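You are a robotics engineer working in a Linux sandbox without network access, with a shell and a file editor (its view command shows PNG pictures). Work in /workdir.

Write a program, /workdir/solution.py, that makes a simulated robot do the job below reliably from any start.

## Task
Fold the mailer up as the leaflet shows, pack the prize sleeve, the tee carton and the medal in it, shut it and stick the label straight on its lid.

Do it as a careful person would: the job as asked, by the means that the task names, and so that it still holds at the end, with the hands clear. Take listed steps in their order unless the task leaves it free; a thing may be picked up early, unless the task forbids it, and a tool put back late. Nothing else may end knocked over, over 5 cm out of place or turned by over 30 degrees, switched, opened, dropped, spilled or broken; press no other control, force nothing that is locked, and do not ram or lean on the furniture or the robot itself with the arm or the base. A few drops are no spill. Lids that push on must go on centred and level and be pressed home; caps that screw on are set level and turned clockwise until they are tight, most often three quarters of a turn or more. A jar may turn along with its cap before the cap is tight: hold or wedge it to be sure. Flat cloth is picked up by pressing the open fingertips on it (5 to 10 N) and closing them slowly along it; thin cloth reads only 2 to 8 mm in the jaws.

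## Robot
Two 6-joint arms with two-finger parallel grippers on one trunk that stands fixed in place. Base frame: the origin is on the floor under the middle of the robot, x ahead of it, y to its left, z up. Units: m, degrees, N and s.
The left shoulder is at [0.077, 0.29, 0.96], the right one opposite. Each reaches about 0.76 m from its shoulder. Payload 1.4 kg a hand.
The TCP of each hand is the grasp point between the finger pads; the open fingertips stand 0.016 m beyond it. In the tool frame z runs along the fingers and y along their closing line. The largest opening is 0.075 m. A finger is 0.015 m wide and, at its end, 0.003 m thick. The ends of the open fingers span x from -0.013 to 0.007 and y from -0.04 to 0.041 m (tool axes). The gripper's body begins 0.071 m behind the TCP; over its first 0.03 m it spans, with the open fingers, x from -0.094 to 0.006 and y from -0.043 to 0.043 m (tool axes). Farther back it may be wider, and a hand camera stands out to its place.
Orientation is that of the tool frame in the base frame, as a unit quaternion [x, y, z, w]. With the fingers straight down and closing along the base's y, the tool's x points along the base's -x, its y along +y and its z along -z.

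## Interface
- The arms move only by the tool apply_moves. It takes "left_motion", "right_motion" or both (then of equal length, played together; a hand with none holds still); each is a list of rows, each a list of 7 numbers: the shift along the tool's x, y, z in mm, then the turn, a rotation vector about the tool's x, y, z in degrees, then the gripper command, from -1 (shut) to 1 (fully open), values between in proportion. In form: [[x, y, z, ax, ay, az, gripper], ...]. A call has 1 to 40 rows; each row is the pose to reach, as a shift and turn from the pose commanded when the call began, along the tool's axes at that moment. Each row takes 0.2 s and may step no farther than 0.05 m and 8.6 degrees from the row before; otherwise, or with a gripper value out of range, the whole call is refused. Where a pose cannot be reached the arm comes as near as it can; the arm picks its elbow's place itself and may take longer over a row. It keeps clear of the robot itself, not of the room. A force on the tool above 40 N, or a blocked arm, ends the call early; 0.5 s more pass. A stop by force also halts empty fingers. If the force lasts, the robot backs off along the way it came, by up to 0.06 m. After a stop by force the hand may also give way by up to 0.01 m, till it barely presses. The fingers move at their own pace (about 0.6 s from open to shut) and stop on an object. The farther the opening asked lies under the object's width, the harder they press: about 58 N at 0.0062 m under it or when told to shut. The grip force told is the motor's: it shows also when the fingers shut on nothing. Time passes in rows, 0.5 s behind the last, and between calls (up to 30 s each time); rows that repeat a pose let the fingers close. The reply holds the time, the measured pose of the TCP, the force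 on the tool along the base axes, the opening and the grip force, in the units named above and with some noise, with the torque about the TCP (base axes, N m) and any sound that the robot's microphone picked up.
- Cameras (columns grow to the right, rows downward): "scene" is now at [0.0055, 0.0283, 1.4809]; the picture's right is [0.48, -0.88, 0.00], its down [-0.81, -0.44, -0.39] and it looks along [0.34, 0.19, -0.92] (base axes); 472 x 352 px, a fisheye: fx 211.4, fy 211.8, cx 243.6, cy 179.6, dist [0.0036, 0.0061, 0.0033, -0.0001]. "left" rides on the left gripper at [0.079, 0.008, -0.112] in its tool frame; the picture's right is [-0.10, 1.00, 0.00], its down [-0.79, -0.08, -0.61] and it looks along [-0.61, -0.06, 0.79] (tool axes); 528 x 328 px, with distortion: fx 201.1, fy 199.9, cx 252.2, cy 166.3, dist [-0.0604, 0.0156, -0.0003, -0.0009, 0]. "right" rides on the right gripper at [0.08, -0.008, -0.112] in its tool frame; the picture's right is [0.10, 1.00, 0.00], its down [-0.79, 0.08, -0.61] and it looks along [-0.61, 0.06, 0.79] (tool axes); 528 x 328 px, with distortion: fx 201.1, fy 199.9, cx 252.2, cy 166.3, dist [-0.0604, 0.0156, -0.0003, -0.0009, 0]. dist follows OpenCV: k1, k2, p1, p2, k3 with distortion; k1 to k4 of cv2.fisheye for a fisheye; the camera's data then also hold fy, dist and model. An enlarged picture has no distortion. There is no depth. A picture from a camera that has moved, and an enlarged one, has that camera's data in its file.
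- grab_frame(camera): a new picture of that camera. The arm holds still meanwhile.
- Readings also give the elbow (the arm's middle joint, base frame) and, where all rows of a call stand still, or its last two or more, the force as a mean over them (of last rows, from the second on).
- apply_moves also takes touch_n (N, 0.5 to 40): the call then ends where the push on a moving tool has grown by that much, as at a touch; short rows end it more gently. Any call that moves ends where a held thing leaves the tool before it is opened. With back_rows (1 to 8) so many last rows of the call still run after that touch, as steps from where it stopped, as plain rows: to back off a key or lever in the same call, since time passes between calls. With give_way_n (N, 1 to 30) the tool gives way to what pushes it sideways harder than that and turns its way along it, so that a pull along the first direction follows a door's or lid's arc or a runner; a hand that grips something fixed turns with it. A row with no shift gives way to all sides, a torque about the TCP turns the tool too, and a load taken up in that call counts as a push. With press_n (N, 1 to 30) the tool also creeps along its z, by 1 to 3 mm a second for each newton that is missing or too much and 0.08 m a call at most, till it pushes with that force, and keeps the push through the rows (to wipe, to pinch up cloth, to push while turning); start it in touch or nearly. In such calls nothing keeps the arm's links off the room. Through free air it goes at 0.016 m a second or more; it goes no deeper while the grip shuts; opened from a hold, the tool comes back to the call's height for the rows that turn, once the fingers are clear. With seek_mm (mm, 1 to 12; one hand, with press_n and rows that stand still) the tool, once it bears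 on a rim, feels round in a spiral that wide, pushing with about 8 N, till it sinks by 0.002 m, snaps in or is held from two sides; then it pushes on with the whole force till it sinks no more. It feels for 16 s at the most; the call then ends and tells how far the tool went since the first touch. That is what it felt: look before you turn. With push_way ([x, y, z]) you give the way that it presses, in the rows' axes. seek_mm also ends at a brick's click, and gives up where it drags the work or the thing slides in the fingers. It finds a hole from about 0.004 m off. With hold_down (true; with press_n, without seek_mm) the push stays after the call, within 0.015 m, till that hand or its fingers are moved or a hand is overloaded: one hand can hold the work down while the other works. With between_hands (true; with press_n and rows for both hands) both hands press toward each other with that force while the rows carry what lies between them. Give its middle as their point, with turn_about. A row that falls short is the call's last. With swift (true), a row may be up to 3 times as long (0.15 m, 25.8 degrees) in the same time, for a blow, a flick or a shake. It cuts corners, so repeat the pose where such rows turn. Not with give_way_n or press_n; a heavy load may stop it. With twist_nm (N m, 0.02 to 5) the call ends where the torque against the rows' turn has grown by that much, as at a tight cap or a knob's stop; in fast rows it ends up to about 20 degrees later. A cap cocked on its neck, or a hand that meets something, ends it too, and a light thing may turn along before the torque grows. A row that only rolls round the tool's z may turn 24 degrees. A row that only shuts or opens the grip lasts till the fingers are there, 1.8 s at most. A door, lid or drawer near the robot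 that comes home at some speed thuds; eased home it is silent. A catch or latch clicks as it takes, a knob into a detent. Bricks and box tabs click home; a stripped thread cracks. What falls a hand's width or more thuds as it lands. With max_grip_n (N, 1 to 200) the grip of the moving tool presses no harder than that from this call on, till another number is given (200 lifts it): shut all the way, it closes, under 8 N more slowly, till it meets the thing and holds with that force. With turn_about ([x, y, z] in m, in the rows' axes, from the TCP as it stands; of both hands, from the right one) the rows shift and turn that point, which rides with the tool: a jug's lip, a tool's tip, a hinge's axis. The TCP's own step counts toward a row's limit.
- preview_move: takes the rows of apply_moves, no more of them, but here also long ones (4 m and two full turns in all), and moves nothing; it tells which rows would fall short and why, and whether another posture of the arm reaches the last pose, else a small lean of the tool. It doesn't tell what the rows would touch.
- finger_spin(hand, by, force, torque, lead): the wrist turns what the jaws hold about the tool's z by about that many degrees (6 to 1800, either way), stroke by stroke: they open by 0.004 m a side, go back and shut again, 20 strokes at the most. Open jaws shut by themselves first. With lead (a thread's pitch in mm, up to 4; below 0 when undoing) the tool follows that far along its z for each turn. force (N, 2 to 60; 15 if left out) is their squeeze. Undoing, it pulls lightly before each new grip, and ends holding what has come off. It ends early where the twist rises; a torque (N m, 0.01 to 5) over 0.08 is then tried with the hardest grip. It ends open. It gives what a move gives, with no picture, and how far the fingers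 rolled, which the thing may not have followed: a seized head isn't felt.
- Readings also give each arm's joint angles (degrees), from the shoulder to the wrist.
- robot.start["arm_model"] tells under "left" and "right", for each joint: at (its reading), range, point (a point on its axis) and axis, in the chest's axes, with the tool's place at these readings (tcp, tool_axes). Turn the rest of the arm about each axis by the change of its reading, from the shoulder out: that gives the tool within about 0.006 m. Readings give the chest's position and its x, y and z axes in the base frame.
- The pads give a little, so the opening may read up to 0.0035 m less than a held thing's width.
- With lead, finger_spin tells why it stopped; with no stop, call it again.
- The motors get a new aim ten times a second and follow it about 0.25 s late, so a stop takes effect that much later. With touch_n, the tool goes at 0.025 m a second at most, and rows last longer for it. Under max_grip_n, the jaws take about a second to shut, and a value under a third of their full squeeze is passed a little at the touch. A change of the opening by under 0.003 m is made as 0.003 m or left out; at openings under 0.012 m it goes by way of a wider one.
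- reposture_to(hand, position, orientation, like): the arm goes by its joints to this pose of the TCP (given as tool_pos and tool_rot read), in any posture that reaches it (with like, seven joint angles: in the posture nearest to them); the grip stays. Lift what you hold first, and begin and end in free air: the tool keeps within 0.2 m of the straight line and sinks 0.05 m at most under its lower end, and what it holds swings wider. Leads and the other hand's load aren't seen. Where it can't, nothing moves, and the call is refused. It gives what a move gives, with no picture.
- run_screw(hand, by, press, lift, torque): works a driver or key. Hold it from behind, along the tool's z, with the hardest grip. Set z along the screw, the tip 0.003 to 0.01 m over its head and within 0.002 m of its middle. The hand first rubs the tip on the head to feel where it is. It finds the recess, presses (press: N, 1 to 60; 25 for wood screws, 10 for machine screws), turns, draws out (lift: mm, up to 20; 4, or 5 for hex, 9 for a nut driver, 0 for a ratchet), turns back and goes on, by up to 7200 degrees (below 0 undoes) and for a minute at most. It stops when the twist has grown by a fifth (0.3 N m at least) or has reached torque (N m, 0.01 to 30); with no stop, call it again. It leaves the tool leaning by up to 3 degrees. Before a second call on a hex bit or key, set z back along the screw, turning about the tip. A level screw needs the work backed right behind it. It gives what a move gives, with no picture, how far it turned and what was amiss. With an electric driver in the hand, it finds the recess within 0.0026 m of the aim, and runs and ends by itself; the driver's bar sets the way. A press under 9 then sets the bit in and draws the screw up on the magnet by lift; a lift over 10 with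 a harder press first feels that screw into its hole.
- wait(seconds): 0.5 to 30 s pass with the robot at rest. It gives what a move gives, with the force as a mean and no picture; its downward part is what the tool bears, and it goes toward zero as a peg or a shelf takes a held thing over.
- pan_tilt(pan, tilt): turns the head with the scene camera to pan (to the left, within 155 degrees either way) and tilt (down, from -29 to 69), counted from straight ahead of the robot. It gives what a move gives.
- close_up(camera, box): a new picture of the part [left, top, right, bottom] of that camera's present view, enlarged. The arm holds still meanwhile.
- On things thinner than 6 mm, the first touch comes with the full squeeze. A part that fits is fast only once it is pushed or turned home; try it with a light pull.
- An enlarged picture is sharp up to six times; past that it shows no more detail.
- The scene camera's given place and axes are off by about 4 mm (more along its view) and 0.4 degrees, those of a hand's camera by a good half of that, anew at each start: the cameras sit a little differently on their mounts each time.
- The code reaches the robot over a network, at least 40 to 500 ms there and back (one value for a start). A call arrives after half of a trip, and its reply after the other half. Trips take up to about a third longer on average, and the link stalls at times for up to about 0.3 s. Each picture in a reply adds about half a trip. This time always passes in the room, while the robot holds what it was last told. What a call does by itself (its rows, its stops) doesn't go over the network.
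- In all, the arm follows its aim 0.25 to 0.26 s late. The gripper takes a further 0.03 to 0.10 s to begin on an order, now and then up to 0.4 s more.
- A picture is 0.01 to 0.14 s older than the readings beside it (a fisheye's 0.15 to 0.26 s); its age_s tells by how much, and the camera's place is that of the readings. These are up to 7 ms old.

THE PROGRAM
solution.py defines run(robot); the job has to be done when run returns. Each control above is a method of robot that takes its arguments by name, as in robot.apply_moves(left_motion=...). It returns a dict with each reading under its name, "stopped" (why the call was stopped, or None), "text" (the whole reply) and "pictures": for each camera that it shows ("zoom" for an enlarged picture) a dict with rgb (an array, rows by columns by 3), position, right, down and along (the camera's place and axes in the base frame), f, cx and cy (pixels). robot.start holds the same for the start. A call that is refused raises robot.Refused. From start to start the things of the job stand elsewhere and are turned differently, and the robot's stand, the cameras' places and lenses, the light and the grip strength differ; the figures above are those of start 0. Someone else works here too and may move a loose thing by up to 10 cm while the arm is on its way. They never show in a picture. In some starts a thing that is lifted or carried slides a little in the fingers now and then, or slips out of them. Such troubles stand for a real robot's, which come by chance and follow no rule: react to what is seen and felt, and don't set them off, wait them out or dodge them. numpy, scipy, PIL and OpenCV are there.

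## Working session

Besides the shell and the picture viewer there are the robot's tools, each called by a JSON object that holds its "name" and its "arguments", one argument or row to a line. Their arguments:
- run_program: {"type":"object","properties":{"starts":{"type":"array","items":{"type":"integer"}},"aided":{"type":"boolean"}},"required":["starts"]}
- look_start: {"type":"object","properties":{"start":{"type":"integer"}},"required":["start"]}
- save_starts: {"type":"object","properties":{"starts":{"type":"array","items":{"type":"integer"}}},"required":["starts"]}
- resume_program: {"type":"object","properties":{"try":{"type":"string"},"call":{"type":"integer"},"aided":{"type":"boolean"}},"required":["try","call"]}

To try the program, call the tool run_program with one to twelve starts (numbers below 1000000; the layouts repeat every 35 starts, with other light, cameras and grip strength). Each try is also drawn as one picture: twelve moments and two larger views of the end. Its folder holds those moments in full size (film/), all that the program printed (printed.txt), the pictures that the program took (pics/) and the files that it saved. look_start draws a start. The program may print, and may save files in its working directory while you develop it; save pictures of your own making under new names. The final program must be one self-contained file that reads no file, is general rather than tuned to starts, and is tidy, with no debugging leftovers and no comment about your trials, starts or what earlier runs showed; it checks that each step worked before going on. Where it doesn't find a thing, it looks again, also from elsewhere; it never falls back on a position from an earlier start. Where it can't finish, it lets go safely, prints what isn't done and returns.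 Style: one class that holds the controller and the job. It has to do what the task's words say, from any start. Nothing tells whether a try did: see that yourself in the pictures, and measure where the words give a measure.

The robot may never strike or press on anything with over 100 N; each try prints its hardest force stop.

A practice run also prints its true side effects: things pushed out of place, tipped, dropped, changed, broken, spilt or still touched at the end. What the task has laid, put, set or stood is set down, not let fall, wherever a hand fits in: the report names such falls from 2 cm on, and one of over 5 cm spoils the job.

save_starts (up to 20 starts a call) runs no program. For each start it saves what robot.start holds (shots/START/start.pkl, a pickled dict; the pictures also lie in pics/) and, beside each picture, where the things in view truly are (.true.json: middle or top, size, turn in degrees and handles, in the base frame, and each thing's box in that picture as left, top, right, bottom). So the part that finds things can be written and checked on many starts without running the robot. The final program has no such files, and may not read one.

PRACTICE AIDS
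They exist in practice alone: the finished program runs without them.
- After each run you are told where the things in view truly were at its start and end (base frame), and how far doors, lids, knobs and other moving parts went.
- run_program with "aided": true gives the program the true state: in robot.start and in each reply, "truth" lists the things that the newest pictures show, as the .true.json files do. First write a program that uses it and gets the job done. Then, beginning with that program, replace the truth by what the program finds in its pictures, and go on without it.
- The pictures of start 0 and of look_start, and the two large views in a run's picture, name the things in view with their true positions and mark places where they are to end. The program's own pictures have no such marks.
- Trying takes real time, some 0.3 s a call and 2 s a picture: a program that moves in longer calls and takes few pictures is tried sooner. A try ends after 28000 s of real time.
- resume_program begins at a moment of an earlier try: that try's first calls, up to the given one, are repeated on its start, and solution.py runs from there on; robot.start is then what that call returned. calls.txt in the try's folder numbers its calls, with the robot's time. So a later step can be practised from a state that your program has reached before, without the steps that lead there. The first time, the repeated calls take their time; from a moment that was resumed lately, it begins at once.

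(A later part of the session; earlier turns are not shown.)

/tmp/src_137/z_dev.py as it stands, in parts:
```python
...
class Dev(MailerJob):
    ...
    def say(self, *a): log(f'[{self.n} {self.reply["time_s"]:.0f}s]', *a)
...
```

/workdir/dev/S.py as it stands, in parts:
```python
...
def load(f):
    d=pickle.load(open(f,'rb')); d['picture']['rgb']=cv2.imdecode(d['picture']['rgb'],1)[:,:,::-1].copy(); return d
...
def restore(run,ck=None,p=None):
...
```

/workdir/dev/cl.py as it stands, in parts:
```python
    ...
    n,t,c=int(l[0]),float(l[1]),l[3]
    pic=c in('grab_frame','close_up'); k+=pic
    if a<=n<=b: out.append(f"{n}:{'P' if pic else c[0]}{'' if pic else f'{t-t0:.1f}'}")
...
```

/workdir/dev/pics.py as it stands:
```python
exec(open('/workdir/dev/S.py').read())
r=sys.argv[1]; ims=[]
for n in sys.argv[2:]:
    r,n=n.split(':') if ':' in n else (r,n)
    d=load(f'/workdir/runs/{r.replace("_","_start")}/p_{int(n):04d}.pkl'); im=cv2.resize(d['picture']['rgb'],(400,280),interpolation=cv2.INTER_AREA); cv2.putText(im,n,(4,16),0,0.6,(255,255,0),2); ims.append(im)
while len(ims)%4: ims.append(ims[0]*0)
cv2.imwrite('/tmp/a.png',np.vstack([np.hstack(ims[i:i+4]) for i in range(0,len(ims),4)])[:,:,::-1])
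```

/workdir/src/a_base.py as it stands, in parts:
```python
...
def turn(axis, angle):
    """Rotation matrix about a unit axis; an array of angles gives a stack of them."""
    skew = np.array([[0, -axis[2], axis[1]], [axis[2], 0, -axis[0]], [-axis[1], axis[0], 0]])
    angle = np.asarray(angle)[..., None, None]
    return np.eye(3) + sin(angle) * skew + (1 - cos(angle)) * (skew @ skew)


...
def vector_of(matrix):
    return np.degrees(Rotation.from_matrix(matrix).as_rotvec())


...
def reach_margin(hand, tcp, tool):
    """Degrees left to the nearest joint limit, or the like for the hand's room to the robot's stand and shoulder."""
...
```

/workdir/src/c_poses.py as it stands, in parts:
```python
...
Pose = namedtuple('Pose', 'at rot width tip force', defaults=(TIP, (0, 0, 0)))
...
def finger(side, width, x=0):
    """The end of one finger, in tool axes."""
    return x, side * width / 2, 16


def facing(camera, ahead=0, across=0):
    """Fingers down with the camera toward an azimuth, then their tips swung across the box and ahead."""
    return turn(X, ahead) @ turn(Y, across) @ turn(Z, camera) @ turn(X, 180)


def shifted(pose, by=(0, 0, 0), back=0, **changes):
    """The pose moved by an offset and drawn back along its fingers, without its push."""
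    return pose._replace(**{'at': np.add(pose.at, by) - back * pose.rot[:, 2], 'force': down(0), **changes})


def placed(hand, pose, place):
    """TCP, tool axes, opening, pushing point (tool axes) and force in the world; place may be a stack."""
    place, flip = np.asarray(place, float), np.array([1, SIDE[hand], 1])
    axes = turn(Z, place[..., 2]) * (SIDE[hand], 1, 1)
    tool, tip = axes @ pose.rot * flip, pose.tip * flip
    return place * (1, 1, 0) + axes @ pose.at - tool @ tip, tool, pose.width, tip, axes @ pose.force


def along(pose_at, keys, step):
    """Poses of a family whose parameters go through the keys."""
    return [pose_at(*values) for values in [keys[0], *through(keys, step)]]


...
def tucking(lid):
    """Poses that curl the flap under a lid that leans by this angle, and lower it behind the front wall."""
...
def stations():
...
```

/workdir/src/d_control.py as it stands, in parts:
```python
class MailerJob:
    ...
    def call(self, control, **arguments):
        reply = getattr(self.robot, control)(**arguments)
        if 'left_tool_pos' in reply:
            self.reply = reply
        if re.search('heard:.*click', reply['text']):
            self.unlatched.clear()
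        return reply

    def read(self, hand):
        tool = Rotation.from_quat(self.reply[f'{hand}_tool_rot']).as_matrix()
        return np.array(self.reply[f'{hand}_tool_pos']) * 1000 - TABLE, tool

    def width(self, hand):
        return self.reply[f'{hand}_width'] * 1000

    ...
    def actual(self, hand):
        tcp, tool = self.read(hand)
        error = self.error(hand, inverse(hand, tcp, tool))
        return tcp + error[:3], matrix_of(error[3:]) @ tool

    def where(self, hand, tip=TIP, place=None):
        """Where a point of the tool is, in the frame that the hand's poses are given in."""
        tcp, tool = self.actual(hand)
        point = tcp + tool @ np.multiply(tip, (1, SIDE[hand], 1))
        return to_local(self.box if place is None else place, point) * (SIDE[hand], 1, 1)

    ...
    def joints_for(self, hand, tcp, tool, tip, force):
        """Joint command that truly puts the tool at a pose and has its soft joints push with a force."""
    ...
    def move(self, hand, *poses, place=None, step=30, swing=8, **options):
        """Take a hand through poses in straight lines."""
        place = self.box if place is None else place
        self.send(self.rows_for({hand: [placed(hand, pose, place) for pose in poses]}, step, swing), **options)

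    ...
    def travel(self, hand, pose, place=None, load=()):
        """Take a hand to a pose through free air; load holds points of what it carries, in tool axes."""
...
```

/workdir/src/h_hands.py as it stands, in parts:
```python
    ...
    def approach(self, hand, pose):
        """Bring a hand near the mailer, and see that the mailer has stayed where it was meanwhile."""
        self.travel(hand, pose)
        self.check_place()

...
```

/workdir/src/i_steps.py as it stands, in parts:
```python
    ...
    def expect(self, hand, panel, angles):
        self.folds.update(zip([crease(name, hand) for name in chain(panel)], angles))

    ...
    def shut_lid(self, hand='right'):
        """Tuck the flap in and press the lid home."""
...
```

{"name": "run_program", "arguments": {
  "starts": [400,404,405,406],
  "aided": true
}}

```text
start 400: the program ran to its end; ended at 1250 s after 523 calls; force stops 0; side effects: none; picture: runs/149_start400/film.png
truly, at the start (base frame, m): mailer middle [0.388, -0.039, 0.741], turned -105.0 degrees; prize sleeve middle [0.541, 0.204, 0.761], turned 38.0 degrees; mailer inside top [0.392, -0.04, 0.743], turned -105.0 degrees; tee carton middle [0.357, 0.211, 0.749], turned 92.0 degrees; medal middle [0.346, -0.275, 0.749], turned -20.0 degrees; label middle [0.527, -0.262, 0.804], turned -80.0 degrees; mailer right wall top middle [0.35, -0.178, 0.741], turned to -0.0 degrees (shut 90.0, open 0.0); mailer right inner wall middle [0.342, -0.207, 0.741], turned to -0.0 degrees (shut 90.0, open 0.0); mailer right outer wall middle [0.358, -0.147, 0.741], turned to -0.0 degrees (shut 90.0, open 0.0); mailer right back ear middle [0.434, -0.157, 0.741], turned to 0.0 degrees (shut 90.0, open 0.0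); mailer right front ear middle [0.288, -0.116, 0.741], turned to -0.0 degrees (shut 90.0, open 0.0); mailer right lid wing middle [0.511, -0.169, 0.741], turned to 0.0 degrees (shut 90.0, open 0.0); mailer back wall middle [0.463, -0.06, 0.741], turned to -0.0 degrees (shut 90.0, open 0.0); mailer front wall middle [0.314, -0.018, 0.741], turned to 0.0 degrees (shut 90.0, open 0.0); label block middle [0.555, -0.257, 0.772], turned -80.0 degrees; mailer lid middle [0.536, -0.08, 0.741], turned to -0.0 degrees (shut 90.0, open 0.0)
truly, at the end (base frame, m): mailer middle [0.411, 0.018, 0.742], turned -83.0 degrees; prize sleeve middle [0.409, 0.054, 0.764], turned 8.0 degrees; mailer inside top [0.415, 0.018, 0.743], turned -83.0 degrees; tee carton middle [0.423, -0.006, 0.752], turned -174.0 degrees; medal middle [0.418, -0.008, 0.77], turned 7.0 degrees; label middle [0.527, -0.262, 0.804], turned -80.0 degrees; mailer left lid wing middle [0.429, 0.094, 0.846], turned to 85.7 degrees (shut 90.0, open 0.0); mailer left wall top middle [0.401, 0.097, 0.798], turned to 94.9 degrees (shut 90.0, open 0.0); label block middle [0.555, -0.257, 0.772], turned -80.0 degrees; mailer left front ear middle [0.373, 0.094, 0.769], turned to 89.4 degrees (shut 90.0, open 0.0); mailer left outer wall middle [0.4, 0.101, 0.77], turned to 89.5 degrees (shut 90.0, open 0.0); mailer left inner wall middle [0.401, 0.094, 0.77], turned to 84.3 degrees (shut 90.0, open 0.0)
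truly, parts that move: mailer right wall top turns from 90 (shut) to 0 (open) degrees: -0 at the start, -0.9 to 98 on the way, 94.8 at the end; mailer right inner wall turns from 90 (shut) to 0 (open) degrees: -0 at the start, -0.1 to 110.3 on the way, 84.4 at the end; mailer right outer wall turns from 90 (shut) to 0 (open) degrees: -0 at the start, -0.2 to 90.4 on the way, 89.5 at the end; mailer right back ear turns from 90 (shut) to 0 (open) degrees: 0 at the start, -1.3 to 137.2 on the way, 89.4 at the end; mailer right front ear turns from 90 (shut) to 0 (open) degrees: -0 at the start, -24 to 144.8 on the way, 89.4 at the end; mailer right lid wing turns from 90 (shut) to 0 (open) degrees: 0 at the start, -0.4 to 143.3 on the way, 85.2 at the end; mailer back wall turns from 90 (shut) to 0 (open) degrees: -0 at the start, -0 to 137.9 on the way, 89.8 at the end; mailer front wall turns from 90 (shut) to 0 (open) degrees: 0 at the start, 0 to 146.7 on the way, 89.5 at the end
retry 104 folding the front wall : the left hand holds 0.0 mm instead of 42 mm
                                                                                         ~~~~~~~~~~~~~~~^^^^^^^^^^^^^^^^^^^^^^^^^^
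  File "solution.py", line 1898, in true_place
    return t and 'centre' in t and np.array([t['centre'][0] * 1000, t['centre'][1] * 1000, t['yaw'] + d])
                                                                                           ~^^^^^^^
KeyError: 'yaw'

start 404: the program ran to its end; ended at 1118 s after 497 calls; force stops 0; side effects: none; picture: runs/149_start404/film.png
truly, at the start (base frame, m): mailer middle [0.334, 0.191, 0.741], turned -114.0 degrees; prize sleeve middle [0.481, 0.346, 0.761], turned 77.0 degrees; mailer inside top [0.337, 0.189, 0.743], turned -114.0 degrees; tee carton middle [0.587, 0.305, 0.749], turned 104.0 degrees; medal middle [0.32, -0.226, 0.749], turned -148.0 degrees; label middle [0.598, -0.077, 0.804], turned -112.0 degrees; mailer right inner wall middle [0.263, 0.031, 0.741], turned to -0.0 degrees (shut 90.0, open 0.0); mailer right wall top middle [0.275, 0.059, 0.741], turned to -0.0 degrees (shut 90.0, open 0.0); mailer right outer wall middle [0.288, 0.088, 0.741], turned to -0.0 degrees (shut 90.0, open 0.0); mailer right back ear middle [0.362, 0.067, 0.741], turned to 0.0 degrees (shut 90.0, open 0.0); mailer right front ear middle [0.223, 0.129, 0.741], turned to -0.0 degrees (shut 90.0, open 0.0); mailer right lid wing middle [0.436, 0.044, 0.741], turned to 0.0 degrees (shut 90.0, open 0.0); mailer back wall middle [0.405, 0.159, 0.741], turned to -0.0 degrees (shut 90.0, open 0.0); mailer front wall middle [0.263, 0.222, 0.741], turned to 0.0 degrees (shut 90.0, open 0.0); mailer lid middle [0.474, 0.128, 0.741], turned to -0.0 degrees (shut 90.0, open 0.0); mailer tuck flap middle [0.54, 0.099, 0.741], turned to -0.0 degrees (shut 90.0, open 0.0)
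truly, at the end (base frame, m): mailer middle [0.4, 0.005, 0.742], turned -88.0 degrees; prize sleeve middle [0.4, 0.04, 0.764], turned 2.0 degrees; mailer inside top [0.404, 0.005, 0.743], turned -88.0 degrees; tee carton middle [0.398, -0.02, 0.752], turned -179.0 degrees; medal middle [0.398, -0.019, 0.77], turned -178.0 degrees; label middle [0.598, -0.077, 0.804], turned -112.0 degrees; mailer left lid wing middle [0.424, 0.079, 0.845], turned to 86.3 degrees (shut 90.0, open 0.0); mailer left wall top middle [0.397, 0.085, 0.798], turned to 94.9 degrees (shut 90.0, open 0.0); mailer left front ear middle [0.369, 0.084, 0.769], turned to 89.4 degrees (shut 90.0, open 0.0)
truly, parts that move: mailer right inner wall turns from 90 (shut) to 0 (open) degrees: -0 at the start, -0 to 110.5 on the way, 84.6 at the end; mailer right wall top turns from 90 (shut) to 0 (open) degrees: -0 at the start, -0.2 to 100.9 on the way, 94.6 at the end; mailer right outer wall turns from 90 (shut) to 0 (open) degrees: -0 at the start, -0.8 to 90.4 on the way, 89.5 at the end; mailer right back ear turns from 90 (shut) to 0 (open) degrees: 0 at the start, -1.2 to 137.5 on the way, 89.4 at the end; mailer right front ear turns from 90 (shut) to 0 (open) degrees: -0 at the start, -26.4 to 144.6 on the way, 89.4 at the end; mailer right lid wing turns from 90 (shut) to 0 (open) degrees: 0 at the start, 0 to 144.9 on the way, 86.3 at the end; mailer back wall turns from 90 (shut) to 0 (open) degrees: -0 at the start, -0 to 137.6 on the way, 90.1 at the end; mailer front wall turns from 90 (shut) to 0 (open) degrees: 0 at the start, 0 to 147.5 on the way, 89.5 at the end
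                                                                                         ~~~~~~~~~~~~~~~^^^^^^^^^^^^^^^^^^^^^^^^^^
  File "solution.py", line 1898, in true_place
    return t and 'centre' in t and np.array([t['centre'][0] * 1000, t['centre'][1] * 1000, t['yaw'] + d])
                                                                                           ~^^^^^^^
KeyError: 'yaw'

start 405: the program ran to its end; ended at 1244 s after 582 calls; force stops 0; side effects: none; picture: runs/149_start405/film.png
truly, at the start (base frame, m): mailer middle [0.311, -0.004, 0.741], turned -60.0 degrees; prize sleeve middle [0.481, 0.324, 0.761], turned 125.0 degrees; mailer inside top [0.314, -0.002, 0.743], turned -60.0 degrees; tee carton middle [0.581, 0.18, 0.749], turned -106.0 degrees; medal middle [0.25, -0.21, 0.749], turned 25.0 degrees; label middle [0.379, -0.257, 0.804], turned -89.0 degrees; mailer right front ear middle [0.296, -0.129, 0.741], turned to -0.0 degrees (shut 90.0, open 0.0); mailer right outer wall middle [0.367, -0.1, 0.741], turned to -0.0 degrees (shut 90.0, open 0.0); mailer right wall top middle [0.384, -0.128, 0.741], turned to -0.0 degrees (shut 90.0, open 0.0); mailer right inner wall middle [0.399, -0.154, 0.741], turned to -0.0 degrees (shut 90.0, open 0.0); label block middle [0.407, -0.257, 0.772], turned -89.0 degrees; mailer front wall middle [0.244, -0.043, 0.741], turned to 0.0 degrees (shut 90.0, open 0.0); mailer right back ear middle [0.427, -0.052, 0.741], turned to 0.0 degrees (shut 90.0, open 0.0); mailer back wall middle [0.378, 0.036, 0.741], turned to -0.0 degrees (shut 90.0, open 0.0); mailer left front ear middle [0.194, 0.045, 0.741], turned to -0.0 degrees (shut 90.0, open 0.0); mailer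 right lid wing middle [0.49, -0.006, 0.741], turned to 0.0 degrees (shut 90.0, open 0.0)
truly, at the end (base frame, m): mailer middle [0.402, 0.049, 0.741], turned -77.0 degrees; prize sleeve middle [0.395, 0.084, 0.764], turned -167.0 degrees; mailer inside top [0.406, 0.05, 0.743], turned -77.0 degrees; tee carton middle [0.416, 0.026, 0.752], turned -168.0 degrees; medal middle [0.403, 0.026, 0.77], turned -77.0 degrees; label middle [0.379, -0.257, 0.804], turned -89.0 degrees; label block middle [0.407, -0.257, 0.772], turned -89.0 degrees; mailer left lid wing middle [0.414, 0.127, 0.846], turned to 86.0 degrees (shut 90.0, open 0.0); mailer left wall top middle [0.384, 0.127, 0.798], turned to 94.9 degrees (shut 90.0, open 0.0); mailer left front ear middle [0.357, 0.121, 0.769], turned to 89.4 degrees (shut 90.0, open 0.0); mailer left outer wall middle [0.383, 0.131, 0.77], turned to 89.5 degrees (shut 90.0, open 0.0); mailer left inner wall middle [0.385, 0.124, 0.77], turned to 84.4 degrees (shut 90.0, open 0.0)
truly, parts that move: mailer right front ear turns from 90 (shut) to 0 (open) degrees: -0 at the start, -25.2 to 144.6 on the way, 89.4 at the end; mailer right outer wall turns from 90 (shut) to 0 (open) degrees: -0 at the start, -1.8 to 90.4 on the way, 89.5 at the end; mailer right wall top turns from 90 (shut) to 0 (open) degrees: -0 at the start, -0.8 to 101.8 on the way, 94.9 at the end; mailer right inner wall turns from 90 (shut) to 0 (open) degrees: -0 at the start, -0 to 109.6 on the way, 84.4 at the end; mailer front wall turns from 90 (shut) to 0 (open) degrees: 0 at the start, 0 to 147.1 on the way, 89.5 at the end; mailer right back ear turns from 90 (shut) to 0 (open) degrees: 0 at the start, -1.4 to 137.3 on the way, 89.4 at the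 end; mailer back wall turns from 90 (shut) to 0 (open) degrees: -0 at the start, -0 to 136.8 on the way, 89.3 at the end; mailer left front ear turns from 90 (shut) to 0 (open) degrees: -0 at the start, -25.2 to 144.6 on the way, 89.4 at the end
retry 89 folding the front wall : the left hand holds 0.0 mm instead of 39 mm
retry 448 packing the tee carton : the left hand holds 0.0 mm instead of 39 mm
retry 486 packing the medal : the right hand holds 0.0 mm instead of 49 mm
                                                                                         ~~~~~~~~~~~~~~~^^^^^^^^^^^^^^^^^^^^^^^^^^
  File "solution.py", line 1898, in true_place
    return t and 'centre' in t and np.array([t['centre'][0] * 1000, t['centre'][1] * 1000, t['yaw'] + d])
                                                                                           ~^^^^^^^
KeyError: 'yaw'

start 406: the program ran to its end; ended at 1125 s after 513 calls; force stops 1, the hardest at 40 N; side effects: none; picture: runs/149_start406/film.png
truly, at the start (base frame, m): mailer middle [0.458, -0.062, 0.741], turned -129.0 degrees; prize sleeve middle [0.539, 0.241, 0.761], turned -96.0 degrees; mailer inside top [0.461, -0.065, 0.743], turned -129.0 degrees; tee carton middle [0.639, 0.233, 0.749], turned 119.0 degrees; medal middle [0.442, -0.421, 0.749], turned 148.0 degrees; label middle [0.638, -0.351, 0.804], turned -92.0 degrees; mailer right front ear middle [0.335, -0.093, 0.741], turned to -0.0 degrees (shut 90.0, open 0.0); mailer right inner wall middle [0.348, -0.198, 0.741], turned to -0.0 degrees (shut 90.0, open 0.0); mailer right wall top middle [0.368, -0.174, 0.741], turned to -0.0 degrees (shut 90.0, open 0.0); mailer right outer wall middle [0.388, -0.149, 0.741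], turned to -0.0 degrees (shut 90.0, open 0.0); mailer front wall middle [0.398, -0.014, 0.741], turned to 0.0 degrees (shut 90.0, open 0.0); mailer right back ear middle [0.454, -0.189, 0.741], turned to 0.0 degrees (shut 90.0, open 0.0); mailer back wall middle [0.518, -0.111, 0.741], turned to -0.0 degrees (shut 90.0, open 0.0); mailer right lid wing middle [0.519, -0.23, 0.741], turned to 0.0 degrees (shut 90.0, open 0.0); mailer left front ear middle [0.462, 0.064, 0.741], turned to -0.0 degrees (shut 90.0, open 0.0); mailer lid middle [0.577, -0.158, 0.741], turned to -0.0 degrees (shut 90.0, open 0.0)
truly, at the end (base frame, m): mailer middle [0.434, 0.004, 0.742], turned -84.0 degrees; prize sleeve middle [0.433, 0.039, 0.764], turned 6.0 degrees; mailer inside top [0.437, 0.005, 0.743], turned -84.0 degrees; tee carton middle [0.442, -0.02, 0.752], turned -174.0 degrees; medal middle [0.437, -0.021, 0.77], turned -174.0 degrees; label middle [0.638, -0.351, 0.804], turned -92.0 degrees
truly, parts that move: mailer right front ear turns from 90 (shut) to 0 (open) degrees: -0 at the start, -25.5 to 144.6 on the way, 89.4 at the end; mailer right inner wall turns from 90 (shut) to 0 (open) degrees: -0 at the start, -0.1 to 110.2 on the way, 84.4 at the end; mailer right wall top turns from 90 (shut) to 0 (open) degrees: -0 at the start, -0.1 to 98.9 on the way, 94.9 at the end; mailer right outer wall turns from 90 (shut) to 0 (open) degrees: -0 at the start, -1.3 to 90.4 on the way, 89.5 at the end; mailer front wall turns from 90 (shut) to 0 (open) degrees: 0 at the start, 0 to 147.3 on the way, 89.5 at the end; mailer right back ear turns from 90 (shut) to 0 (open) degrees: 0 at the start, -1.3 to 137.7 on the way, 89.4 at the end; mailer back wall turns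 from 90 (shut) to 0 (open) degrees: -0 at the start, -0 to 137.2 on the way, 89.4 at the end; mailer right lid wing turns from 90 (shut) to 0 (open) degrees: 0 at the start, -1.5 to 143.1 on the way, 85.1 at the end
retry 173 bending a back ear : a move was cut short (stopped in row 2 (left hand): the force on the tool passed
                                                                                         ~~~~~~~~~~~~~~~^^^^^^^^^^^^^^^^^^^^^^^^^^
  File "solution.py", line 1898, in true_place
    return t and 'centre' in t and np.array([t['centre'][0] * 1000, t['centre'][1] * 1000, t['yaw'] + d])
                                                                                           ~^^^^^^^
KeyError: 'yaw'
```

```bash
cd /workdir; grep -h "END real" runs/149*/log.txt; for s in 400 404 405 406; do echo == $s; grep -E "errors right" runs/149_start$s/log.txt | sed -E 's/ +/ /g'; grep -A8 "STEP 15" runs/149_start$s/log.txt | grep -E "^\[" | sed -E 's/ +/ /g' | cut -c1-150;  grep -E "fold_flap>(take>clamp|bend)|tuck" runs/149_start$s/moves.txt | sed -E 's/ +/ /g' | cut -c1-140; tail -1 runs/149_start$s/moves.txt | sed -E 's/ +/ /g'; done; grep -A22 "STEP 11" runs/149_start404/log.txt | grep -E "measure|watch" | sed -E 's/ +/ /g' | cut -c1-110; python3 - <<'E'
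import pickle
d=pickle.load(open('/workdir/runs/149_start400/p_0523.pkl','rb'))
for n in ('mailer','mailer left outer wall','mailer lid','mailer tuck flap'): print(d['truth'].get(n))
print(list(d['truth']))
E
python3 dev/pics.py 149_400 523 149_404:497 149_405:582 149_406:513
```

```text
[523 1248s] END real 1949 cpu 58
[497 1116s] END real 1820 cpu 59
[582 1242s] END real 2010 cpu 67
[513 1124s] END real 1807 cpu 56
== 400
[60 104s] errors right [-0.1 -1. -0.1 5.4 1.1 -2.4 1.8 0.5 11.2 14. 20.4 12.3 -6.5 -0.1 -1.5 1.8 -0.9 -1.5 -0.5 -0.1 -0. ]
[473 1114s] == STEP 15 folding the right wing
[478 1125s] grip fold_wing>hold_down>stage>take>clamp>check_grip left 9.1
[479 1127s] grip fold_wing>hold_down>stage>carry>check_grip left 9.1
[482 1133s] watch [407.8 21.6 -83.4] m0.85 err [ 1.8 5.6 -0.4] tilt 0 F=89 B=90 Lo=88 Ro=89 Lt=82 Rt=84 Li=96 Ri=95 Lfe=90 Rfe=90 Lbe=81 Rbe=78 Lw=86
[486 1141s] watch [407.6 21.4 -83.4] m0.85 err [ 1.6 5.4 -0.4] tilt 0 F=89 B=90 Lo=88 Ro=89 Lt=84(95) Rt=84 Li=97(84) Ri=95(84) Lfe=90 Rfe=90 Lbe=82 R
[490 1149s] grip fold_wing>take>clamp>check_grip right 2.1
[498 1182s] watch [407.4 21.5 -83.5] m0.86 err [1.4 5.5 0.5] tilt 0 F=89 B=90 Lo=88 Ro=89 Lt=83(95) Rt=84 Li=97(84) Ri=95 Lfe=90 Rfe=90 Lbe=82 Rbe=77 
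[498 1182s] == STEP 16 folding the flap
[503 1191s] grip fold_flap>take>clamp>check_grip right 2.1
503 fold_flap>take>clamp>move r tip [ 25.4 51.7 179.6] lag [-1.1 -0.4 -1.2] w 2.1 F [-1. -1. 1.]
504 fold_flap>bend>move r tip [ 17.9 33.2 156.3] lag [-4.7 6.4 7.8] w 2.4 F [-1. -1. 3.]
505 fold_flap>bend>wait r tip [ 17.8 33.3 156.4] lag [-4.6 6.4 7.9] w 2.4 F [-0. -0. 3.]
506 fold_flap>bend>move r tip [ 24.7 30.2 167. ] lag [-0.8 0.2 -1.5] w 2.1 F [-1. 0. -0.]
522 close>watch_lid>park>travel l tip [ 446.9 -132.1 220.1] lag [0.3 0.1 0.1] w 74.5 F [-0. 0. 0.]
== 404
[59 91s] errors right [ 1. -0. 0. -0.9 1.6 -1.6 0.7 0.8 5.2 12.5 4.9 -1.2 0.8 0.1 -1.1 1.4 -1.2 -3.8 0.1 -0.3 -0. ]
[455 1008s] == STEP 15 folding the right wing
[460 1016s] watch [393.6 0.9 -87.6] m0.83 err [ 4.6 -2.1 0.4] tilt 0 F=90 B=90 Lo=89 Ro=89 Lt=80(95) Rt=83 Li=95(84) Ri=95(85) Lfe=86(89) Rfe=88 Lbe=8
[464 1023s] grip fold_wing>take>clamp>check_grip right 2.1
[472 1054s] watch [394. 1.3 -87.6] m0.85 err [ 5. -1.7 0.4] tilt 0 F=90 B=90 Lo=88 Ro=88 Lt=80(95) Rt=83(95) Li=95 Ri=95 Lfe=86(89) Rfe=88 Lbe=83 Rbe=
[472 1054s] == STEP 16 folding the flap
[477 1062s] grip fold_flap>take>clamp>check_grip right 2.1
[483 1085s] watch [404.3 3.1 -87.4] m0.88 err [ 4.3 -1.9 0.6] tilt 0 F=90 B=92 T=52 Lo=88 Ro=88 Lt=79(95) Rt=83 Li=95 Ri=95 Lfe=86(89) Rfe=88 Lbe=84 R
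[483 1085s] == STEP 17 shutting the lid
[493 1108s] watch [404. 2.9 -87.4] m0.88 err [ 4. -2.1 0.6] tilt 0 F=90 B=92 T=52 Lo=88 Ro=88 Lt=79(95) Rt=82 Li=95 Ri=95 Lfe=86(89) Rfe=88 Lbe=84 Rbe
477 fold_flap>take>clamp>move r tip [ 24.5 54.2 179.9] lag [-0.6 0.5 -0.9] w 2.1 F [ 0. -1. 1.]
478 fold_flap>bend>move r tip [ 19.9 36.2 157.6] lag [-1.5 5. 8.5] w 2.2 F [-1. -0. 3.]
479 fold_flap>bend>wait r tip [ 19.9 36.2 157.6] lag [-1.5 5. 8.5] w 2.2 F [-1. -0. 3.]
480 fold_flap>bend>move r tip [ 24.9 30.9 167.6] lag [-0.2 0.1 -0.9] w 2.1 F [ 0. 1. -0.]
496 close>watch_lid>park>travel l tip [ 454.4 -157.8 220. ] lag [ 0.6 -0.4 -0. ] w 74.9 F [ 1. -1. 1.]
== 405
[59 89s] errors right [ 0.2 -0.5 -0.1 -3. 1.7 0.5 1. 1. 4.8 10.9 -10.9 0.6 0. -0.1 -1.1 -3.5 -2.8 2.7 -0. 0.1 0.1]
[532 1116s] == STEP 15 folding the right wing
[537 1126s] grip fold_wing>hold_down>stage>take>clamp>check_grip left 8.9
[538 1128s] grip fold_wing>hold_down>stage>carry>check_grip left 8.9
[541 1133s] watch [403.7 43.2 -77. ] m0.86 err [ 2.7 -3.8 -0. ] tilt 0 F=89 B=90 Lo=88 Ro=89 Lt=81 Rt=83 Li=94 Ri=97 Lfe=89 Rfe=82 Lbe=78 Rbe=79 Lw=87
[545 1141s] watch [403.3 42.8 -77. ] m0.83 err [ 3.3 -4.2 0. ] tilt 0 F=89 B=90 Lo=88 Ro=89 Lt=82(92) Rt=83 Li=95(87) Ri=97(84) Lfe=89 Rfe=83 Lbe=78 R
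[549 1148s] grip fold_wing>take>clamp>check_grip right 2.1
[557 1180s] watch [403.4 43.2 -77.1] m0.85 err [ 3.4 -3.8 -0.1] tilt 0 F=89 B=89 Lo=88 Ro=89 Lt=82(95) Rt=83 Li=95(84) Ri=97 Lfe=89 Rfe=83 Lbe=77 Rbe=
[557 1180s] == STEP 16 folding the flap
[562 1189s] grip fold_flap>take>clamp>check_grip right 2.1
562 fold_flap>take>clamp>move r tip [ 23.8 51.3 179.8] lag [-1.1 0.9 -1.2] w 2.1 F [ 1. -0. 0.]
563 fold_flap>bend>move r tip [ 23.2 38.2 153. ] lag [0.2 1.8 2.8] w 2.3 F [ 1. -1. 6.]
564 fold_flap>bend>wait r tip [ 23.4 38.3 153. ] lag [0.3 1.6 2.8] w 2.3 F [ 0. -1. 6.]
565 fold_flap>bend>move r tip [ 25.4 30. 168. ] lag [-1. -0.6 -0.5] w 2.1 F [-0. 0. 0.]
581 close>watch_lid>park>travel l tip [433.3 -86.4 221.3] lag [ 0.3 -1.5 1.3] w 75.0 F [ 0. 0. -2.]
== 406
[59 84s] errors right [ 0.2 -0.2 1. -6.2 -2.4 -1.8 0.3 1.7 1.1 6.4 -10. -2.4 8.5 -0.5 -0.3 0.5 -0. -0.5 -0.3 -0.2 -0. ]
[463 999s] == STEP 15 folding the right wing
[468 1008s] grip fold_wing>hold_down>stage>take>clamp>check_grip left 9.0
[469 1010s] grip fold_wing>hold_down>stage>carry>check_grip left 9.0
[472 1016s] watch [438.5 3.9 -82.8] m0.86 err [3.5 0.9 0.2] tilt 0 F=90 B=90 Lo=88 Ro=89 Lt=82 Rt=83 Li=96 Ri=95 Lfe=89 Rfe=88 Lbe=85 Rbe=83 Lw=87
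[476 1023s] watch [438.4 3.8 -82.7] m0.87 err [3.4 0.8 0.3] tilt 0 F=90 B=90 Lo=89 Ro=89 Lt=82(95) Rt=83 Li=96(84) Ri=95(84) Lfe=89 Rfe=88 Lbe=85 Rbe=
[480 1030s] grip fold_wing>take>clamp>check_grip right 2.2
[488 1062s] watch [437.1 3.6 -83.6] m0.87 err [3.1 0.6 0.4] tilt 0 F=90 B=90 Lo=88 Ro=89 Lt=81 Rt=83 Li=96 Ri=95 Lfe=89 Rfe=88 Lbe=85 Rbe=83 Lw=87 Rw=
[488 1062s] == STEP 16 folding the flap
[493 1070s] grip fold_flap>take>clamp>check_grip right 2.2
493 fold_flap>take>clamp>move r tip [ 25.1 52.1 177.8] lag [-1. -0.2 -3. ] w 2.2 F [ 2. 1. -0.]
494 fold_flap>bend>move r tip [ 22.8 45.7 155.7] lag [7.6 3.1 5.3] w 2.2 F [ 1. 0. 10.]
495 fold_flap>bend>wait r tip [ 22.8 45.7 155.7] lag [7.6 3.1 5.3] w 2.2 F [1. 2. 9.]
496 fold_flap>bend>move r tip [ 24.1 30.7 167.5] lag [-0.5 0.8 -1. ] w 2.2 F [-0. -1. 0.]
512 close>watch_lid>park>travel l tip [ 463.7 -165.4 219.6] lag [ 0.4 -0.2 -0.4] w 74.9 F [ 0. 1. -1.]
[361 837s] watch [432.3 2.8 -82.7] m0.91 err [ 5.3 -1.2 0.3] tilt 0 F=89 B=90 Lo=88 Ro=88 Lt=82 Rt=85 Li=95 Ri
[371 855s] watch [392.8 -0.1 -89. ] m0.92 err [ 4.8 -1.1 1. ] tilt 0 F=89 B=90 Lo=88 Ro=88 Lt=82 Rt=84 Li=95 R
[372 855s] measure sleeve scene [473.7 476.9 -60.3] err [-1.3 -4.1 0.7]
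[374 859s] measure sleeve left [475.6 476.6 -60.5] err [ 0.6 -4.4 0.5]
[382 873s] watch [392.7 -0.3 -89. ] m0.99 err [ 4.7 -1.3 1. ] tilt 0 F=90 B=90 Lo=89 Ro=89 Lt=82 Rt=84 Li=95 R
[387 886s] watch [406. -3.5 -88.9] m0.87 err [ 5. -1.5 0.1] tilt 0 F=89 B=90 Lo=88 Ro=88 Lt=82 Rt=84 Li=95 Ri=
[389 886s] measure sleeve scene [406.2 30.7 -89.2] err [ 4.2 -2.3 -0.2]
[390 886s] watch [406.1 -3.5 -88.9] m0.88 err [ 5.1 -1.5 0.1] tilt 0 F=89 B=90 Lo=88 Ro=88 Lt=82 Rt=84 Li=95 R
[393 886s] measure tee carton scene [ 621.8 477. -120. ] err [-1.2 -4. 0. ]
[395 891s] measure tee carton left [ 620.5 479. -119.9] err [-2.5 -2. 0.1]
{'name': 'mailer', 'centre': [0.411, 0.018, 0.742], 'size': [0.166, 0.098, 0.003], 'yaw': -83.0, 'tilt': 0, 'foot_top_z': [0.74, 0.743]}
{'name': 'mailer left outer wall', 'centre': [0.4, 0.101, 0.77], 'moves': 'turns', 'axis': [0.99, 0.12, 0.0], 'pivot': [0.4, 0.1, 0.742], 'now': 89.5, 'shut_open': [90.0, 0.0]}
None
None
['mailer', 'prize sleeve', 'mailer inside', 'tee carton', 'medal', 'label', 'mailer left lid wing', 'mailer left wall top', 'label block', 'mailer left front ear', 'mailer left outer wall', 'mailer left inner wall']
```

View /tmp/a.png

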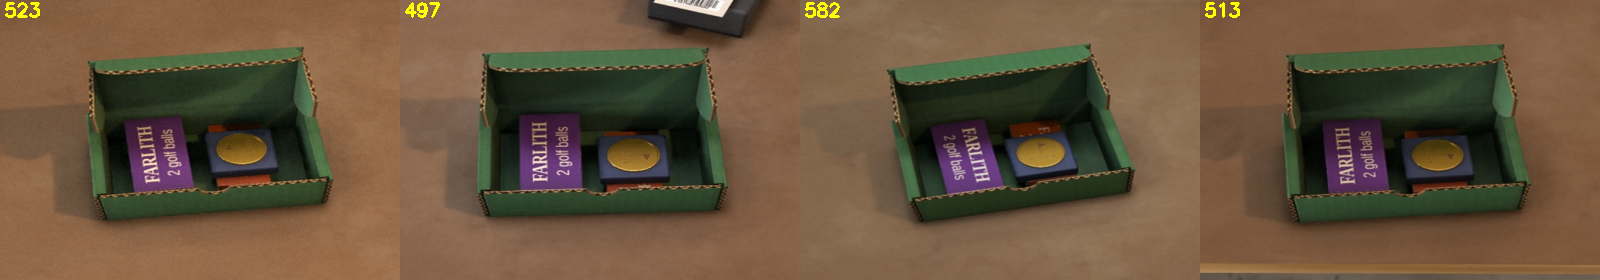

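```bash
cd /workdir && grep "STEP 1[67]" runs/149_start400/log.txt; grep -B1 "STEP 17" runs/149_start400/log.txt | sed -E 's/ +/ /g' | cut -c1-120; cat > src/x15.py <<'E'
def trace(self, hand, pose):
    self.call('close_up', camera='left', box=[110, 25, 395, 202]); T = self.truth
    try:
        B, L, F = (T.get(n, {}).get('now', np.nan) for n in ('mailer back wall', 'mailer lid', 'mailer tuck flap'))
        p = {n: np.array(t['centre']) * 1000 for n, t in T.items() if n in ('mailer', 'mailer left outer wall', 'mailer back wall', 'medal')}
        self.p0 = {**p, **(self.p0 or {})}
        d = {n[-9:]: (p[n] - self.p0[n]) @ turn(Z, self.box[2]) for n in sorted(p)[:1]}
        w = self.width(hand)
        self.say(f'TR B={B:.0f} L={L:.0f} T={F:.0f} w={w:.0f}/{pose.width:.0f} G={self.reply["right_finger_force"]}', *[f'{n} {v.round()}' for n, v in d.items()], 'at', np.round(pose.at), 'lag', self.where(hand, finger(1, w, 7)) - pose.at, 'push', pose.force[1:], 'rot', vector_of(self.aim[hand][1].T @ self.actual(hand)[1]))
    except Exception as e: self.say('trace error', repr(e))
Dev.trace = trace
def tuck2(self, hand):
    path = tucking(self.folds['lid'] + 1.6 * (self.folds['back'] - 90.5)); self.p0 = None
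    self.travel('left', Pose((190, -10, 110), facing(0, 0, 55), 75))
    self.approach(hand, shifted(path[0], (70, -10, 35)))
    self.move(hand, shifted(path[0], (30, 5, 28)), shifted(path[0], (0, 4, 10)), path[0], step=12, hold=1, max_grip_n=20)
    self.trace(hand, path[0])
    self.expect(hand, 'flap', (90, 90, 90))
    for i in range(0, len(path), 8):
        self.move(hand, *path[i:i + 8]); self.trace(hand, path[i:i + 8][-1])
    spot = self.where(hand, finger(-1, 32, 7)) - 2 * Z
    self.move(hand, *along(partial(on_lid, spot), [(42, 32, 5), (10, 40, 4), (0, 64, 4)], 6), hold=2)
    self.trace(hand, path[-1])
    raise Halt
Dev.tuck_flap = tuck2
Dev.close = lambda self: self.shut_lid()
E
python3 - <<'E'
exec(open('/workdir/dev/S.py').read())
for s in (400,404,405,406):
    j=restore(f'149_start{s}',9999); path=tucking(j.folds['lid']+1.6*(j.folds['back']-90.5))
    print(s,j.box,j.stations['lid'],len(path),'lid0',round(j.folds['lid']+1.6*(j.folds['back']-90.5),1),'margins',np.array([reach_margin('right',*placed('right',p,j.box)[:2]) for p in path[::8]]),'left',reach_margin('left',*placed('left',Pose((190,-10,110),facing(0,0,55),75),j.box)[:2]).round(1))
    if s==400:
        for p in path[::16]+path[-1:]:
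            a=placed('right',p,j.box); print('  ',j.joints_for('right',a[0],a[1],a[3],a[4]),j.joints_for('right',a[0],a[1],a[3],a[4])-j.joints_for('right',a[0],a[1],a[3],a[4]*0))
E
sed -n 80,146p src/a_base.py
```

```text
[498 1182s] == STEP 16 folding the flap
[509 1214s] == STEP 17 shutting the lid
[509 1214s] watch [412.8 23.5 -82.7] m0.86 err [1.8 5.5 0.3] tilt 0 F=89 B=91 T=49 Lo=88 Ro=89 Lt=83(95) Rt=84 Li=97(84)
[509 1214s] == STEP 17 shutting the lid
400 [412.8  23.5 -82.7] [405.  20. -84.] 81 lid0 0.9 margins [50.5 47.4 44.6 41.6 43.4 46.4 50.6 55.7 42.1 30.7 22.2] left 29.5
   [ 31.2  24.7  88.6  29.7  57.2 -60.2] [0. 0. 0. 0. 0. 0.]
   [ 31.1  28.2  88.1  36.4  54.8 -58.5] [-0.   0.7  0.5  0.8  1.  -0.2]
   [ 31.   31.2  89.4  37.   53.5 -57.8] [-0.1  1.1  0.6  0.4  2.  -0.4]
   [ 31.6  30.6  96.   30.6  54.4 -57.2] [-0.1  1.3  0.8  1.1  2.1 -0.3]
   [ 37.2  18.6 126.7  -5.2  65.  -56.5] [-0.1  1.3  1.   3.3  1.3  0.2]
   [ 43.3  24.  147.  -42.1  75.6 -59.3] [-0.   1.6  1.2  6.5  0.2  0.8]
   [ 43.3  24.  147.  -42.1  75.6 -59.3] [-0.   1.6  1.2  6.5  0.2  0.8]
404 [404.3   3.1 -87.4] [390.   0. -90.] 81 lid0 0.6 margins [55.  52.3 49.8 47.3 49.1 52.1 53.9 48.4 35.8 25.1 17.2] left 27.5
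405 [404.9  45.  -77.3] [405.  40. -78.] 81 lid0 -2.1 margins [45.4 42.  38.8 35.4 37.3 40.5 45.  55.3 45.8 33.7 24.7] left 30.7
406 [437.    5.1 -84.2] [435.   0. -84.] 81 lid0 -2.4 margins [46.6 43.2 40.1 36.8 38.7 41.9 46.4 56.3 44.7 32.7 23.9] left 33.1
# ---------------------------------------------------------------- the arms

JOINT_RANGE = np.array([[-148, -88, 20, -88, 2, -118], [173, 118, 162, 88, 178, 118]])
STIFFNESS = np.radians([80, 80, 80, 10, 10, 10]) * 1000  # N mm a degree
LINK_WEIGHTS = 9.81 * np.array([1.2, 0.9, 0.45, 0.4, 0.7])
WRIST, CAMERA_MOUNT = np.array([(-44, 0, -166.3), (80, 0, -112)])  # in tool axes
STAND = (156, 100)  # x and z of the upper front edge of the robot's stand
ARM_GUARD = np.add.outer(*[[52, 60, 74, 45, 57, 40, 55, 80]] * 2)  # the robot keeps the two arms' points so far apart
ARM_GUARD[5:, 5:] -= 45  # the wrists are kept apart by the poses themselves
ARM_ERRORS = 15  # the entries of the error model that concern the fingers; the rest concern the camera
HEIGHT_ERROR = 12  # the entry for the height of the arm's base
ERROR_MEAN = np.r_[[0] * 6, 0.08, 0.12, 0.6, 1.1, [0] * 11]
ERROR_SPREAD = np.r_[[2] * 6, 0.06, 0.08, 0.6, 0.8, 7, 7, 4, 0.4, 0.8, [3] * 3, [0.3] * 3]


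def forward(hand, q):
    """TCP, tool axes, and a point on and the direction of each joint's axis."""
    s = SIDE[hand]
    pivots = np.array([(60, 220), (80, 220), (80, 484), (325, 544), (399, 544), (399, 544), (565.3, 500)])
    pivots = np.insert(pivots, 1, -300 * s, axis=1)
    axes, tool = np.array([Z * s, Y, Y, Y, -Z * s, X * s]), turn(Y, 90)
    for i, angle in enumerate(q - np.array([0, 0, 90, 0, 90, 0])):
        rot = turn(axes[i], angle)
        pivots[i:], axes[i:], tool = (pivots[i:] - pivots[i]) @ rot.T + pivots[i], axes[i:] @ rot.T, rot @ tool
    return pivots[6], tool, pivots[:6], axes


def inverse(hand, tcp, tool):
    """Joint angles for a tool pose, or a stack of them; a pose too far off gives an elbow out of range."""
    s, upper, fore = SIDE[hand], 264, np.hypot(245, 60)
    wrist = tcp + tool @ WRIST - (60, -300 * s, 220)
    azimuth = atan(wrist[..., 1], wrist[..., 0])
    local = turn(Z, -azimuth) @ tool
    yaw = np.degrees(np.arcsin(np.clip(local[..., 1, 2], -1, 1)))
    pitch = atan(-local[..., 2, 2], local[..., 0, 2])
    out, up = norm(wrist[..., :2]) - 20 - 74 * cos(pitch), wrist[..., 2] + 74 * sin(pitch)
    stretch = (out ** 2 + up ** 2 - upper ** 2 - fore ** 2) / (2 * upper * fore)
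    bend = np.degrees(np.arccos(np.clip(stretch, -1, 1))) - 100 * np.maximum(stretch - 1, 0)
    shoulder = atan(out, up) - atan(fore * sin(bend), upper + fore * cos(bend))
    elbow = bend + atan(60, 245)
    rest = turn(Z, -yaw) @ turn(Y, -pitch) @ local
    return np.stack([s * azimuth, shoulder, elbow, wrap(pitch - shoulder - elbow + 90), 90 - s * yaw,
                     s * atan(rest[..., 2, 1], rest[..., 1, 1])], -1)


def reach_margin(hand, tcp, tool):
    """Degrees left to the nearest joint limit, or the like for the hand's room to the robot's stand and shoulder."""
    q = inverse(hand, tcp, tool)
    margin = np.minimum(q - JOINT_RANGE[0], JOINT_RANGE[1] - q).min(-1)
    for centre, radius in ((WRIST, 52), (WRIST + 90 * Z, 63), (CAMERA_MOUNT, 38), (0 * Z, 30)):
        point = tcp + tool @ centre
        room = np.minimum(norm(np.maximum(point[..., ::2] - STAND, 0)), norm(point - (80, -300 * SIDE[hand], 220)) - 60)
        margin = np.minimum(margin, (room - radius) / 3)
    return margin


def nearest_joints(hand, tcp, tool, tip):
    """Joint angles within their ranges; at a limit the tool leans, but its tip keeps its place."""
    q, limits = inverse(hand, tcp, tool), JOINT_RANGE + [[1], [-1]]
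    for _ in range(4 * (q != np.clip(q, *limits)).any()):
        q = np.clip(q, *limits)
        at, rot, pivots, axes = forward(hand, q)
        slopes = np.c_[np.radians(np.cross(axes, at + rot @ tip - pivots)), axes / 3].T
        q += lsq_linear(slopes, np.r_[tcp - at + (tool - rot) @ tip, vector_of(tool @ rot.T) / 3], np.clip(limits - q, -9, 9)).x
    return q
```

```bash
cd /workdir && dev/mk x=x15.py from=149_400:509
```

```text
(no output)
```

{"name": "resume_program", "arguments": {
  "try": "149_start400",
  "call": 509,
  "aided": true
}}

```text
start 400: the program ran to its end; ended at 1261 s after 29 calls; force stops 0; side effects: pz box lid is still touched; picture: runs/150_start400/film.png
truly, at the start (base frame, m): mailer middle [0.388, -0.039, 0.741], turned -105.0 degrees; prize sleeve middle [0.541, 0.204, 0.761], turned 38.0 degrees; mailer inside top [0.392, -0.04, 0.743], turned -105.0 degrees; tee carton middle [0.357, 0.211, 0.749], turned 92.0 degrees; medal middle [0.346, -0.275, 0.749], turned -20.0 degrees; label middle [0.527, -0.262, 0.804], turned -80.0 degrees; mailer right wall top middle [0.35, -0.178, 0.741], turned to -0.0 degrees (shut 90.0, open 0.0); mailer right inner wall middle [0.342, -0.207, 0.741], turned to -0.0 degrees (shut 90.0, open 0.0); mailer right outer wall middle [0.358, -0.147, 0.741], turned to -0.0 degrees (shut 90.0, open 0.0); mailer right back ear middle [0.434, -0.157, 0.741], turned to 0.0 degrees (shut 90.0, open 0.0); mailer right front ear middle [0.288, -0.116, 0.741], turned to -0.0 degrees (shut 90.0, open 0.0); mailer right lid wing middle [0.511, -0.169, 0.741], turned to 0.0 degrees (shut 90.0, open 0.0); mailer back wall middle [0.463, -0.06, 0.741], turned to -0.0 degrees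 (shut 90.0, open 0.0); mailer front wall middle [0.314, -0.018, 0.741], turned to 0.0 degrees (shut 90.0, open 0.0); label block middle [0.555, -0.257, 0.772], turned -80.0 degrees; mailer lid middle [0.536, -0.08, 0.741], turned to -0.0 degrees (shut 90.0, open 0.0)
truly, at the end (base frame, m): mailer middle [0.433, 0.023, 0.741], turned -74.0 degrees; prize sleeve middle [0.425, 0.058, 0.764], turned 17.0 degrees; mailer inside top [0.437, 0.024, 0.743], turned -74.0 degrees; tee carton middle [0.448, 0.001, 0.752], turned -165.0 degrees; medal middle [0.443, -0.002, 0.77], turned 16.0 degrees; label middle [0.527, -0.262, 0.804], turned -80.0 degrees; mailer tuck flap middle [0.369, 0.005, 0.787], turned to 40.2 degrees (shut 90.0, open 0.0); mailer front wall middle [0.387, 0.01, 0.77], turned to 91.1 degrees (shut 90.0, open 0.0); mailer lid middle [0.433, 0.023, 0.8], turned to 86.4 degrees (shut 90.0, open 0.0); mailer right wall top middle [0.455, -0.054, 0.798], turned to 94.8 degrees (shut 90.0, open 0.0); mailer right lid wing middle [0.452, -0.047, 0.78], turned to 88.8 degrees (shut 90.0, open 0.0); mailer right inner wall middle [0.454, -0.051, 0.77], turned to 84.5 degrees (shut 90.0, open 0.0); mailer right outer wall middle [0.456, -0.057, 0.77], turned to 89.6 degrees (shut 90.0, open 0.0); mailer right back ear middle [0.481, -0.047, 0.768], turned to 89.4 degrees (shut 90.0, open 0.0); mailer left front ear middle [0.385, 0.093, 0.768], turned to 89.4 degrees (shut 90.0, open 0.0); mailer left lid wing middle [0.413, 0.092, 0.78], turned to 88.8 degrees (shut 90.0, open 0.0)
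truly, parts that move: mailer right wall top turns from 90 (shut) to 0 (open) degrees: -0 at the start, -0.9 to 98 on the way, 94.8 at the end; mailer right inner wall turns from 90 (shut) to 0 (open) degrees: -0 at the start, -0.1 to 110.3 on the way, 84.5 at the end; mailer right outer wall turns from 90 (shut) to 0 (open) degrees: -0 at the start, -0.2 to 90.4 on the way, 89.6 at the end; mailer right back ear turns from 90 (shut) to 0 (open) degrees: 0 at the start, -1.3 to 137.2 on the way, 89.4 at the end; mailer right front ear turns from 90 (shut) to 0 (open) degrees: -0 at the start, -24 to 144.8 on the way, 89.4 at the end; mailer right lid wing turns from 90 (shut) to 0 (open) degrees: 0 at the start, -0.4 to 143.3 on the way, 88.8 at the end; mailer back wall turns from 90 (shut) to 0 (open) degrees: -0 at the start, -0 to 137.9 on the way, 91.3 at the end; mailer front wall turns from 90 (shut) to 0 (open) degrees: 0 at the start, 0 to 146.7 on the way, 91.1 at the end
halt at 17
```

```bash
cd /workdir; r=$(ls -d runs/150*); sed -E 's/ +/ /g; s/\[ /[/g' $r/log.txt | cut -c1-190; python3 dev/pics.py 150_400 $(grep " TR " $r/log.txt | sed -E 's/^\[([0-9]+).*/\1/' | tail -12)
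```

```text
[509 1214s] == STEP 17 shutting the lid
[514 1226s] TR B=nan L=1 T=48 w=58/58 G=0.2 mailer [0. 0. 0.] at [18. 27. 178.] lag [1.3 0.1 1. ] push [-0. -0.] rot [0.1 0.1 0.1]
[516 1228s] TR B=nan L=5 T=54 w=58/56 G=0.0 mailer [0. 0. 0.] at [18. 15. 171.] lag [0.3 0.1 -0.4] push [-0. -1.2] rot [0.7 0.2 -0.2]
[518 1231s] TR B=91 L=10 T=59 w=55/53 G=0.1 mailer [0. 0. 0.] at [18. 4. 161.] lag [0.5 3.2 0.6] push [0.1 -2.1] rot [0.8 0.2 -0.7]
[520 1234s] TR B=91 L=15 T=67 w=51/51 G=0.1 mailer [0. 0. -1.] at [18. -4. 150.] lag [0.1 4.9 3.5] push [0.3 -3. ] rot [1.3 -0.2 -1. ]
[522 1237s] TR B=91 L=22 T=78 w=43/43 G=0.5 mailer [0. 0. -1.] at [18. -8. 139.] lag [-0. -1.8 4.3] push [0.6 -3.5] rot [-0.1 -0.7 0.3]
[524 1240s] TR B=91 L=33 T=80 w=37/36 G=1.3 mailer [0. 1. -1.] at [18. -9. 128.] lag [0.2 -12.4 2.7] push [0.6 -3.6] rot [-2. -0.2 1.7]
[526 1243s] TR B=91 L=48 T=68 w=29/30 G=1.5 mailer [-1. 20. -1.] at [18. -7. 117.] lag [3.8 -11.4 -4.5] push [0.5 -4.2] rot [-2.3 0.9 2. ]
[528 1246s] TR B=nan L=64 T=60 w=26/25 G=0.7 mailer [-1. 20. -1.] at [18. -11. 104.] lag [6.7 -15.7 -12.4] push [0.7 -4.6] rot [-3.1 1.6 2.5]
[530 1249s] TR B=nan L=73 T=55 w=26/26 G=0.6 mailer [-1. 21. -1.] at [18. -19. 91.] lag [9. -13.6 -15.1] push [0.7 -4.4] rot [-3.1 1.9 2.4]
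[532 1252s] TR B=nan L=80 T=48 w=26/27 G=0.7 mailer [-1. 21. 0.] at [18. -26. 76.] lag [11.3 -12.9 -16. ] push [0. -4.7] rot [-3.3 2.1 1.6]
[534 1254s] TR B=91 L=85 T=52 w=32/31 G=0.4 mailer [-1. 21. -1.] at [18. -30. 55.] lag [12.3 -10.4 -12.5] push [0. -5.4] rot [-2.8 2. 1.3]
[536 1256s] TR B=91 L=85 T=54 w=32/32 G=0.6 mailer [-2. 22. -1.] at [18. -30. 52.] lag [11.6 -9.5 -11.1] push [0. -5.5] rot [-2.3 2. 1. ]
[538 1260s] TR B=nan L=86 T=40 w=64/32 G=0.9 mailer [-2. 22. -1.] at [18. -30. 52.] lag [10.6 -44.1 9. ] push [0. -5.5] rot [1. -0.2 -1. ]
[538 1260s] END real 75 cpu 2
```

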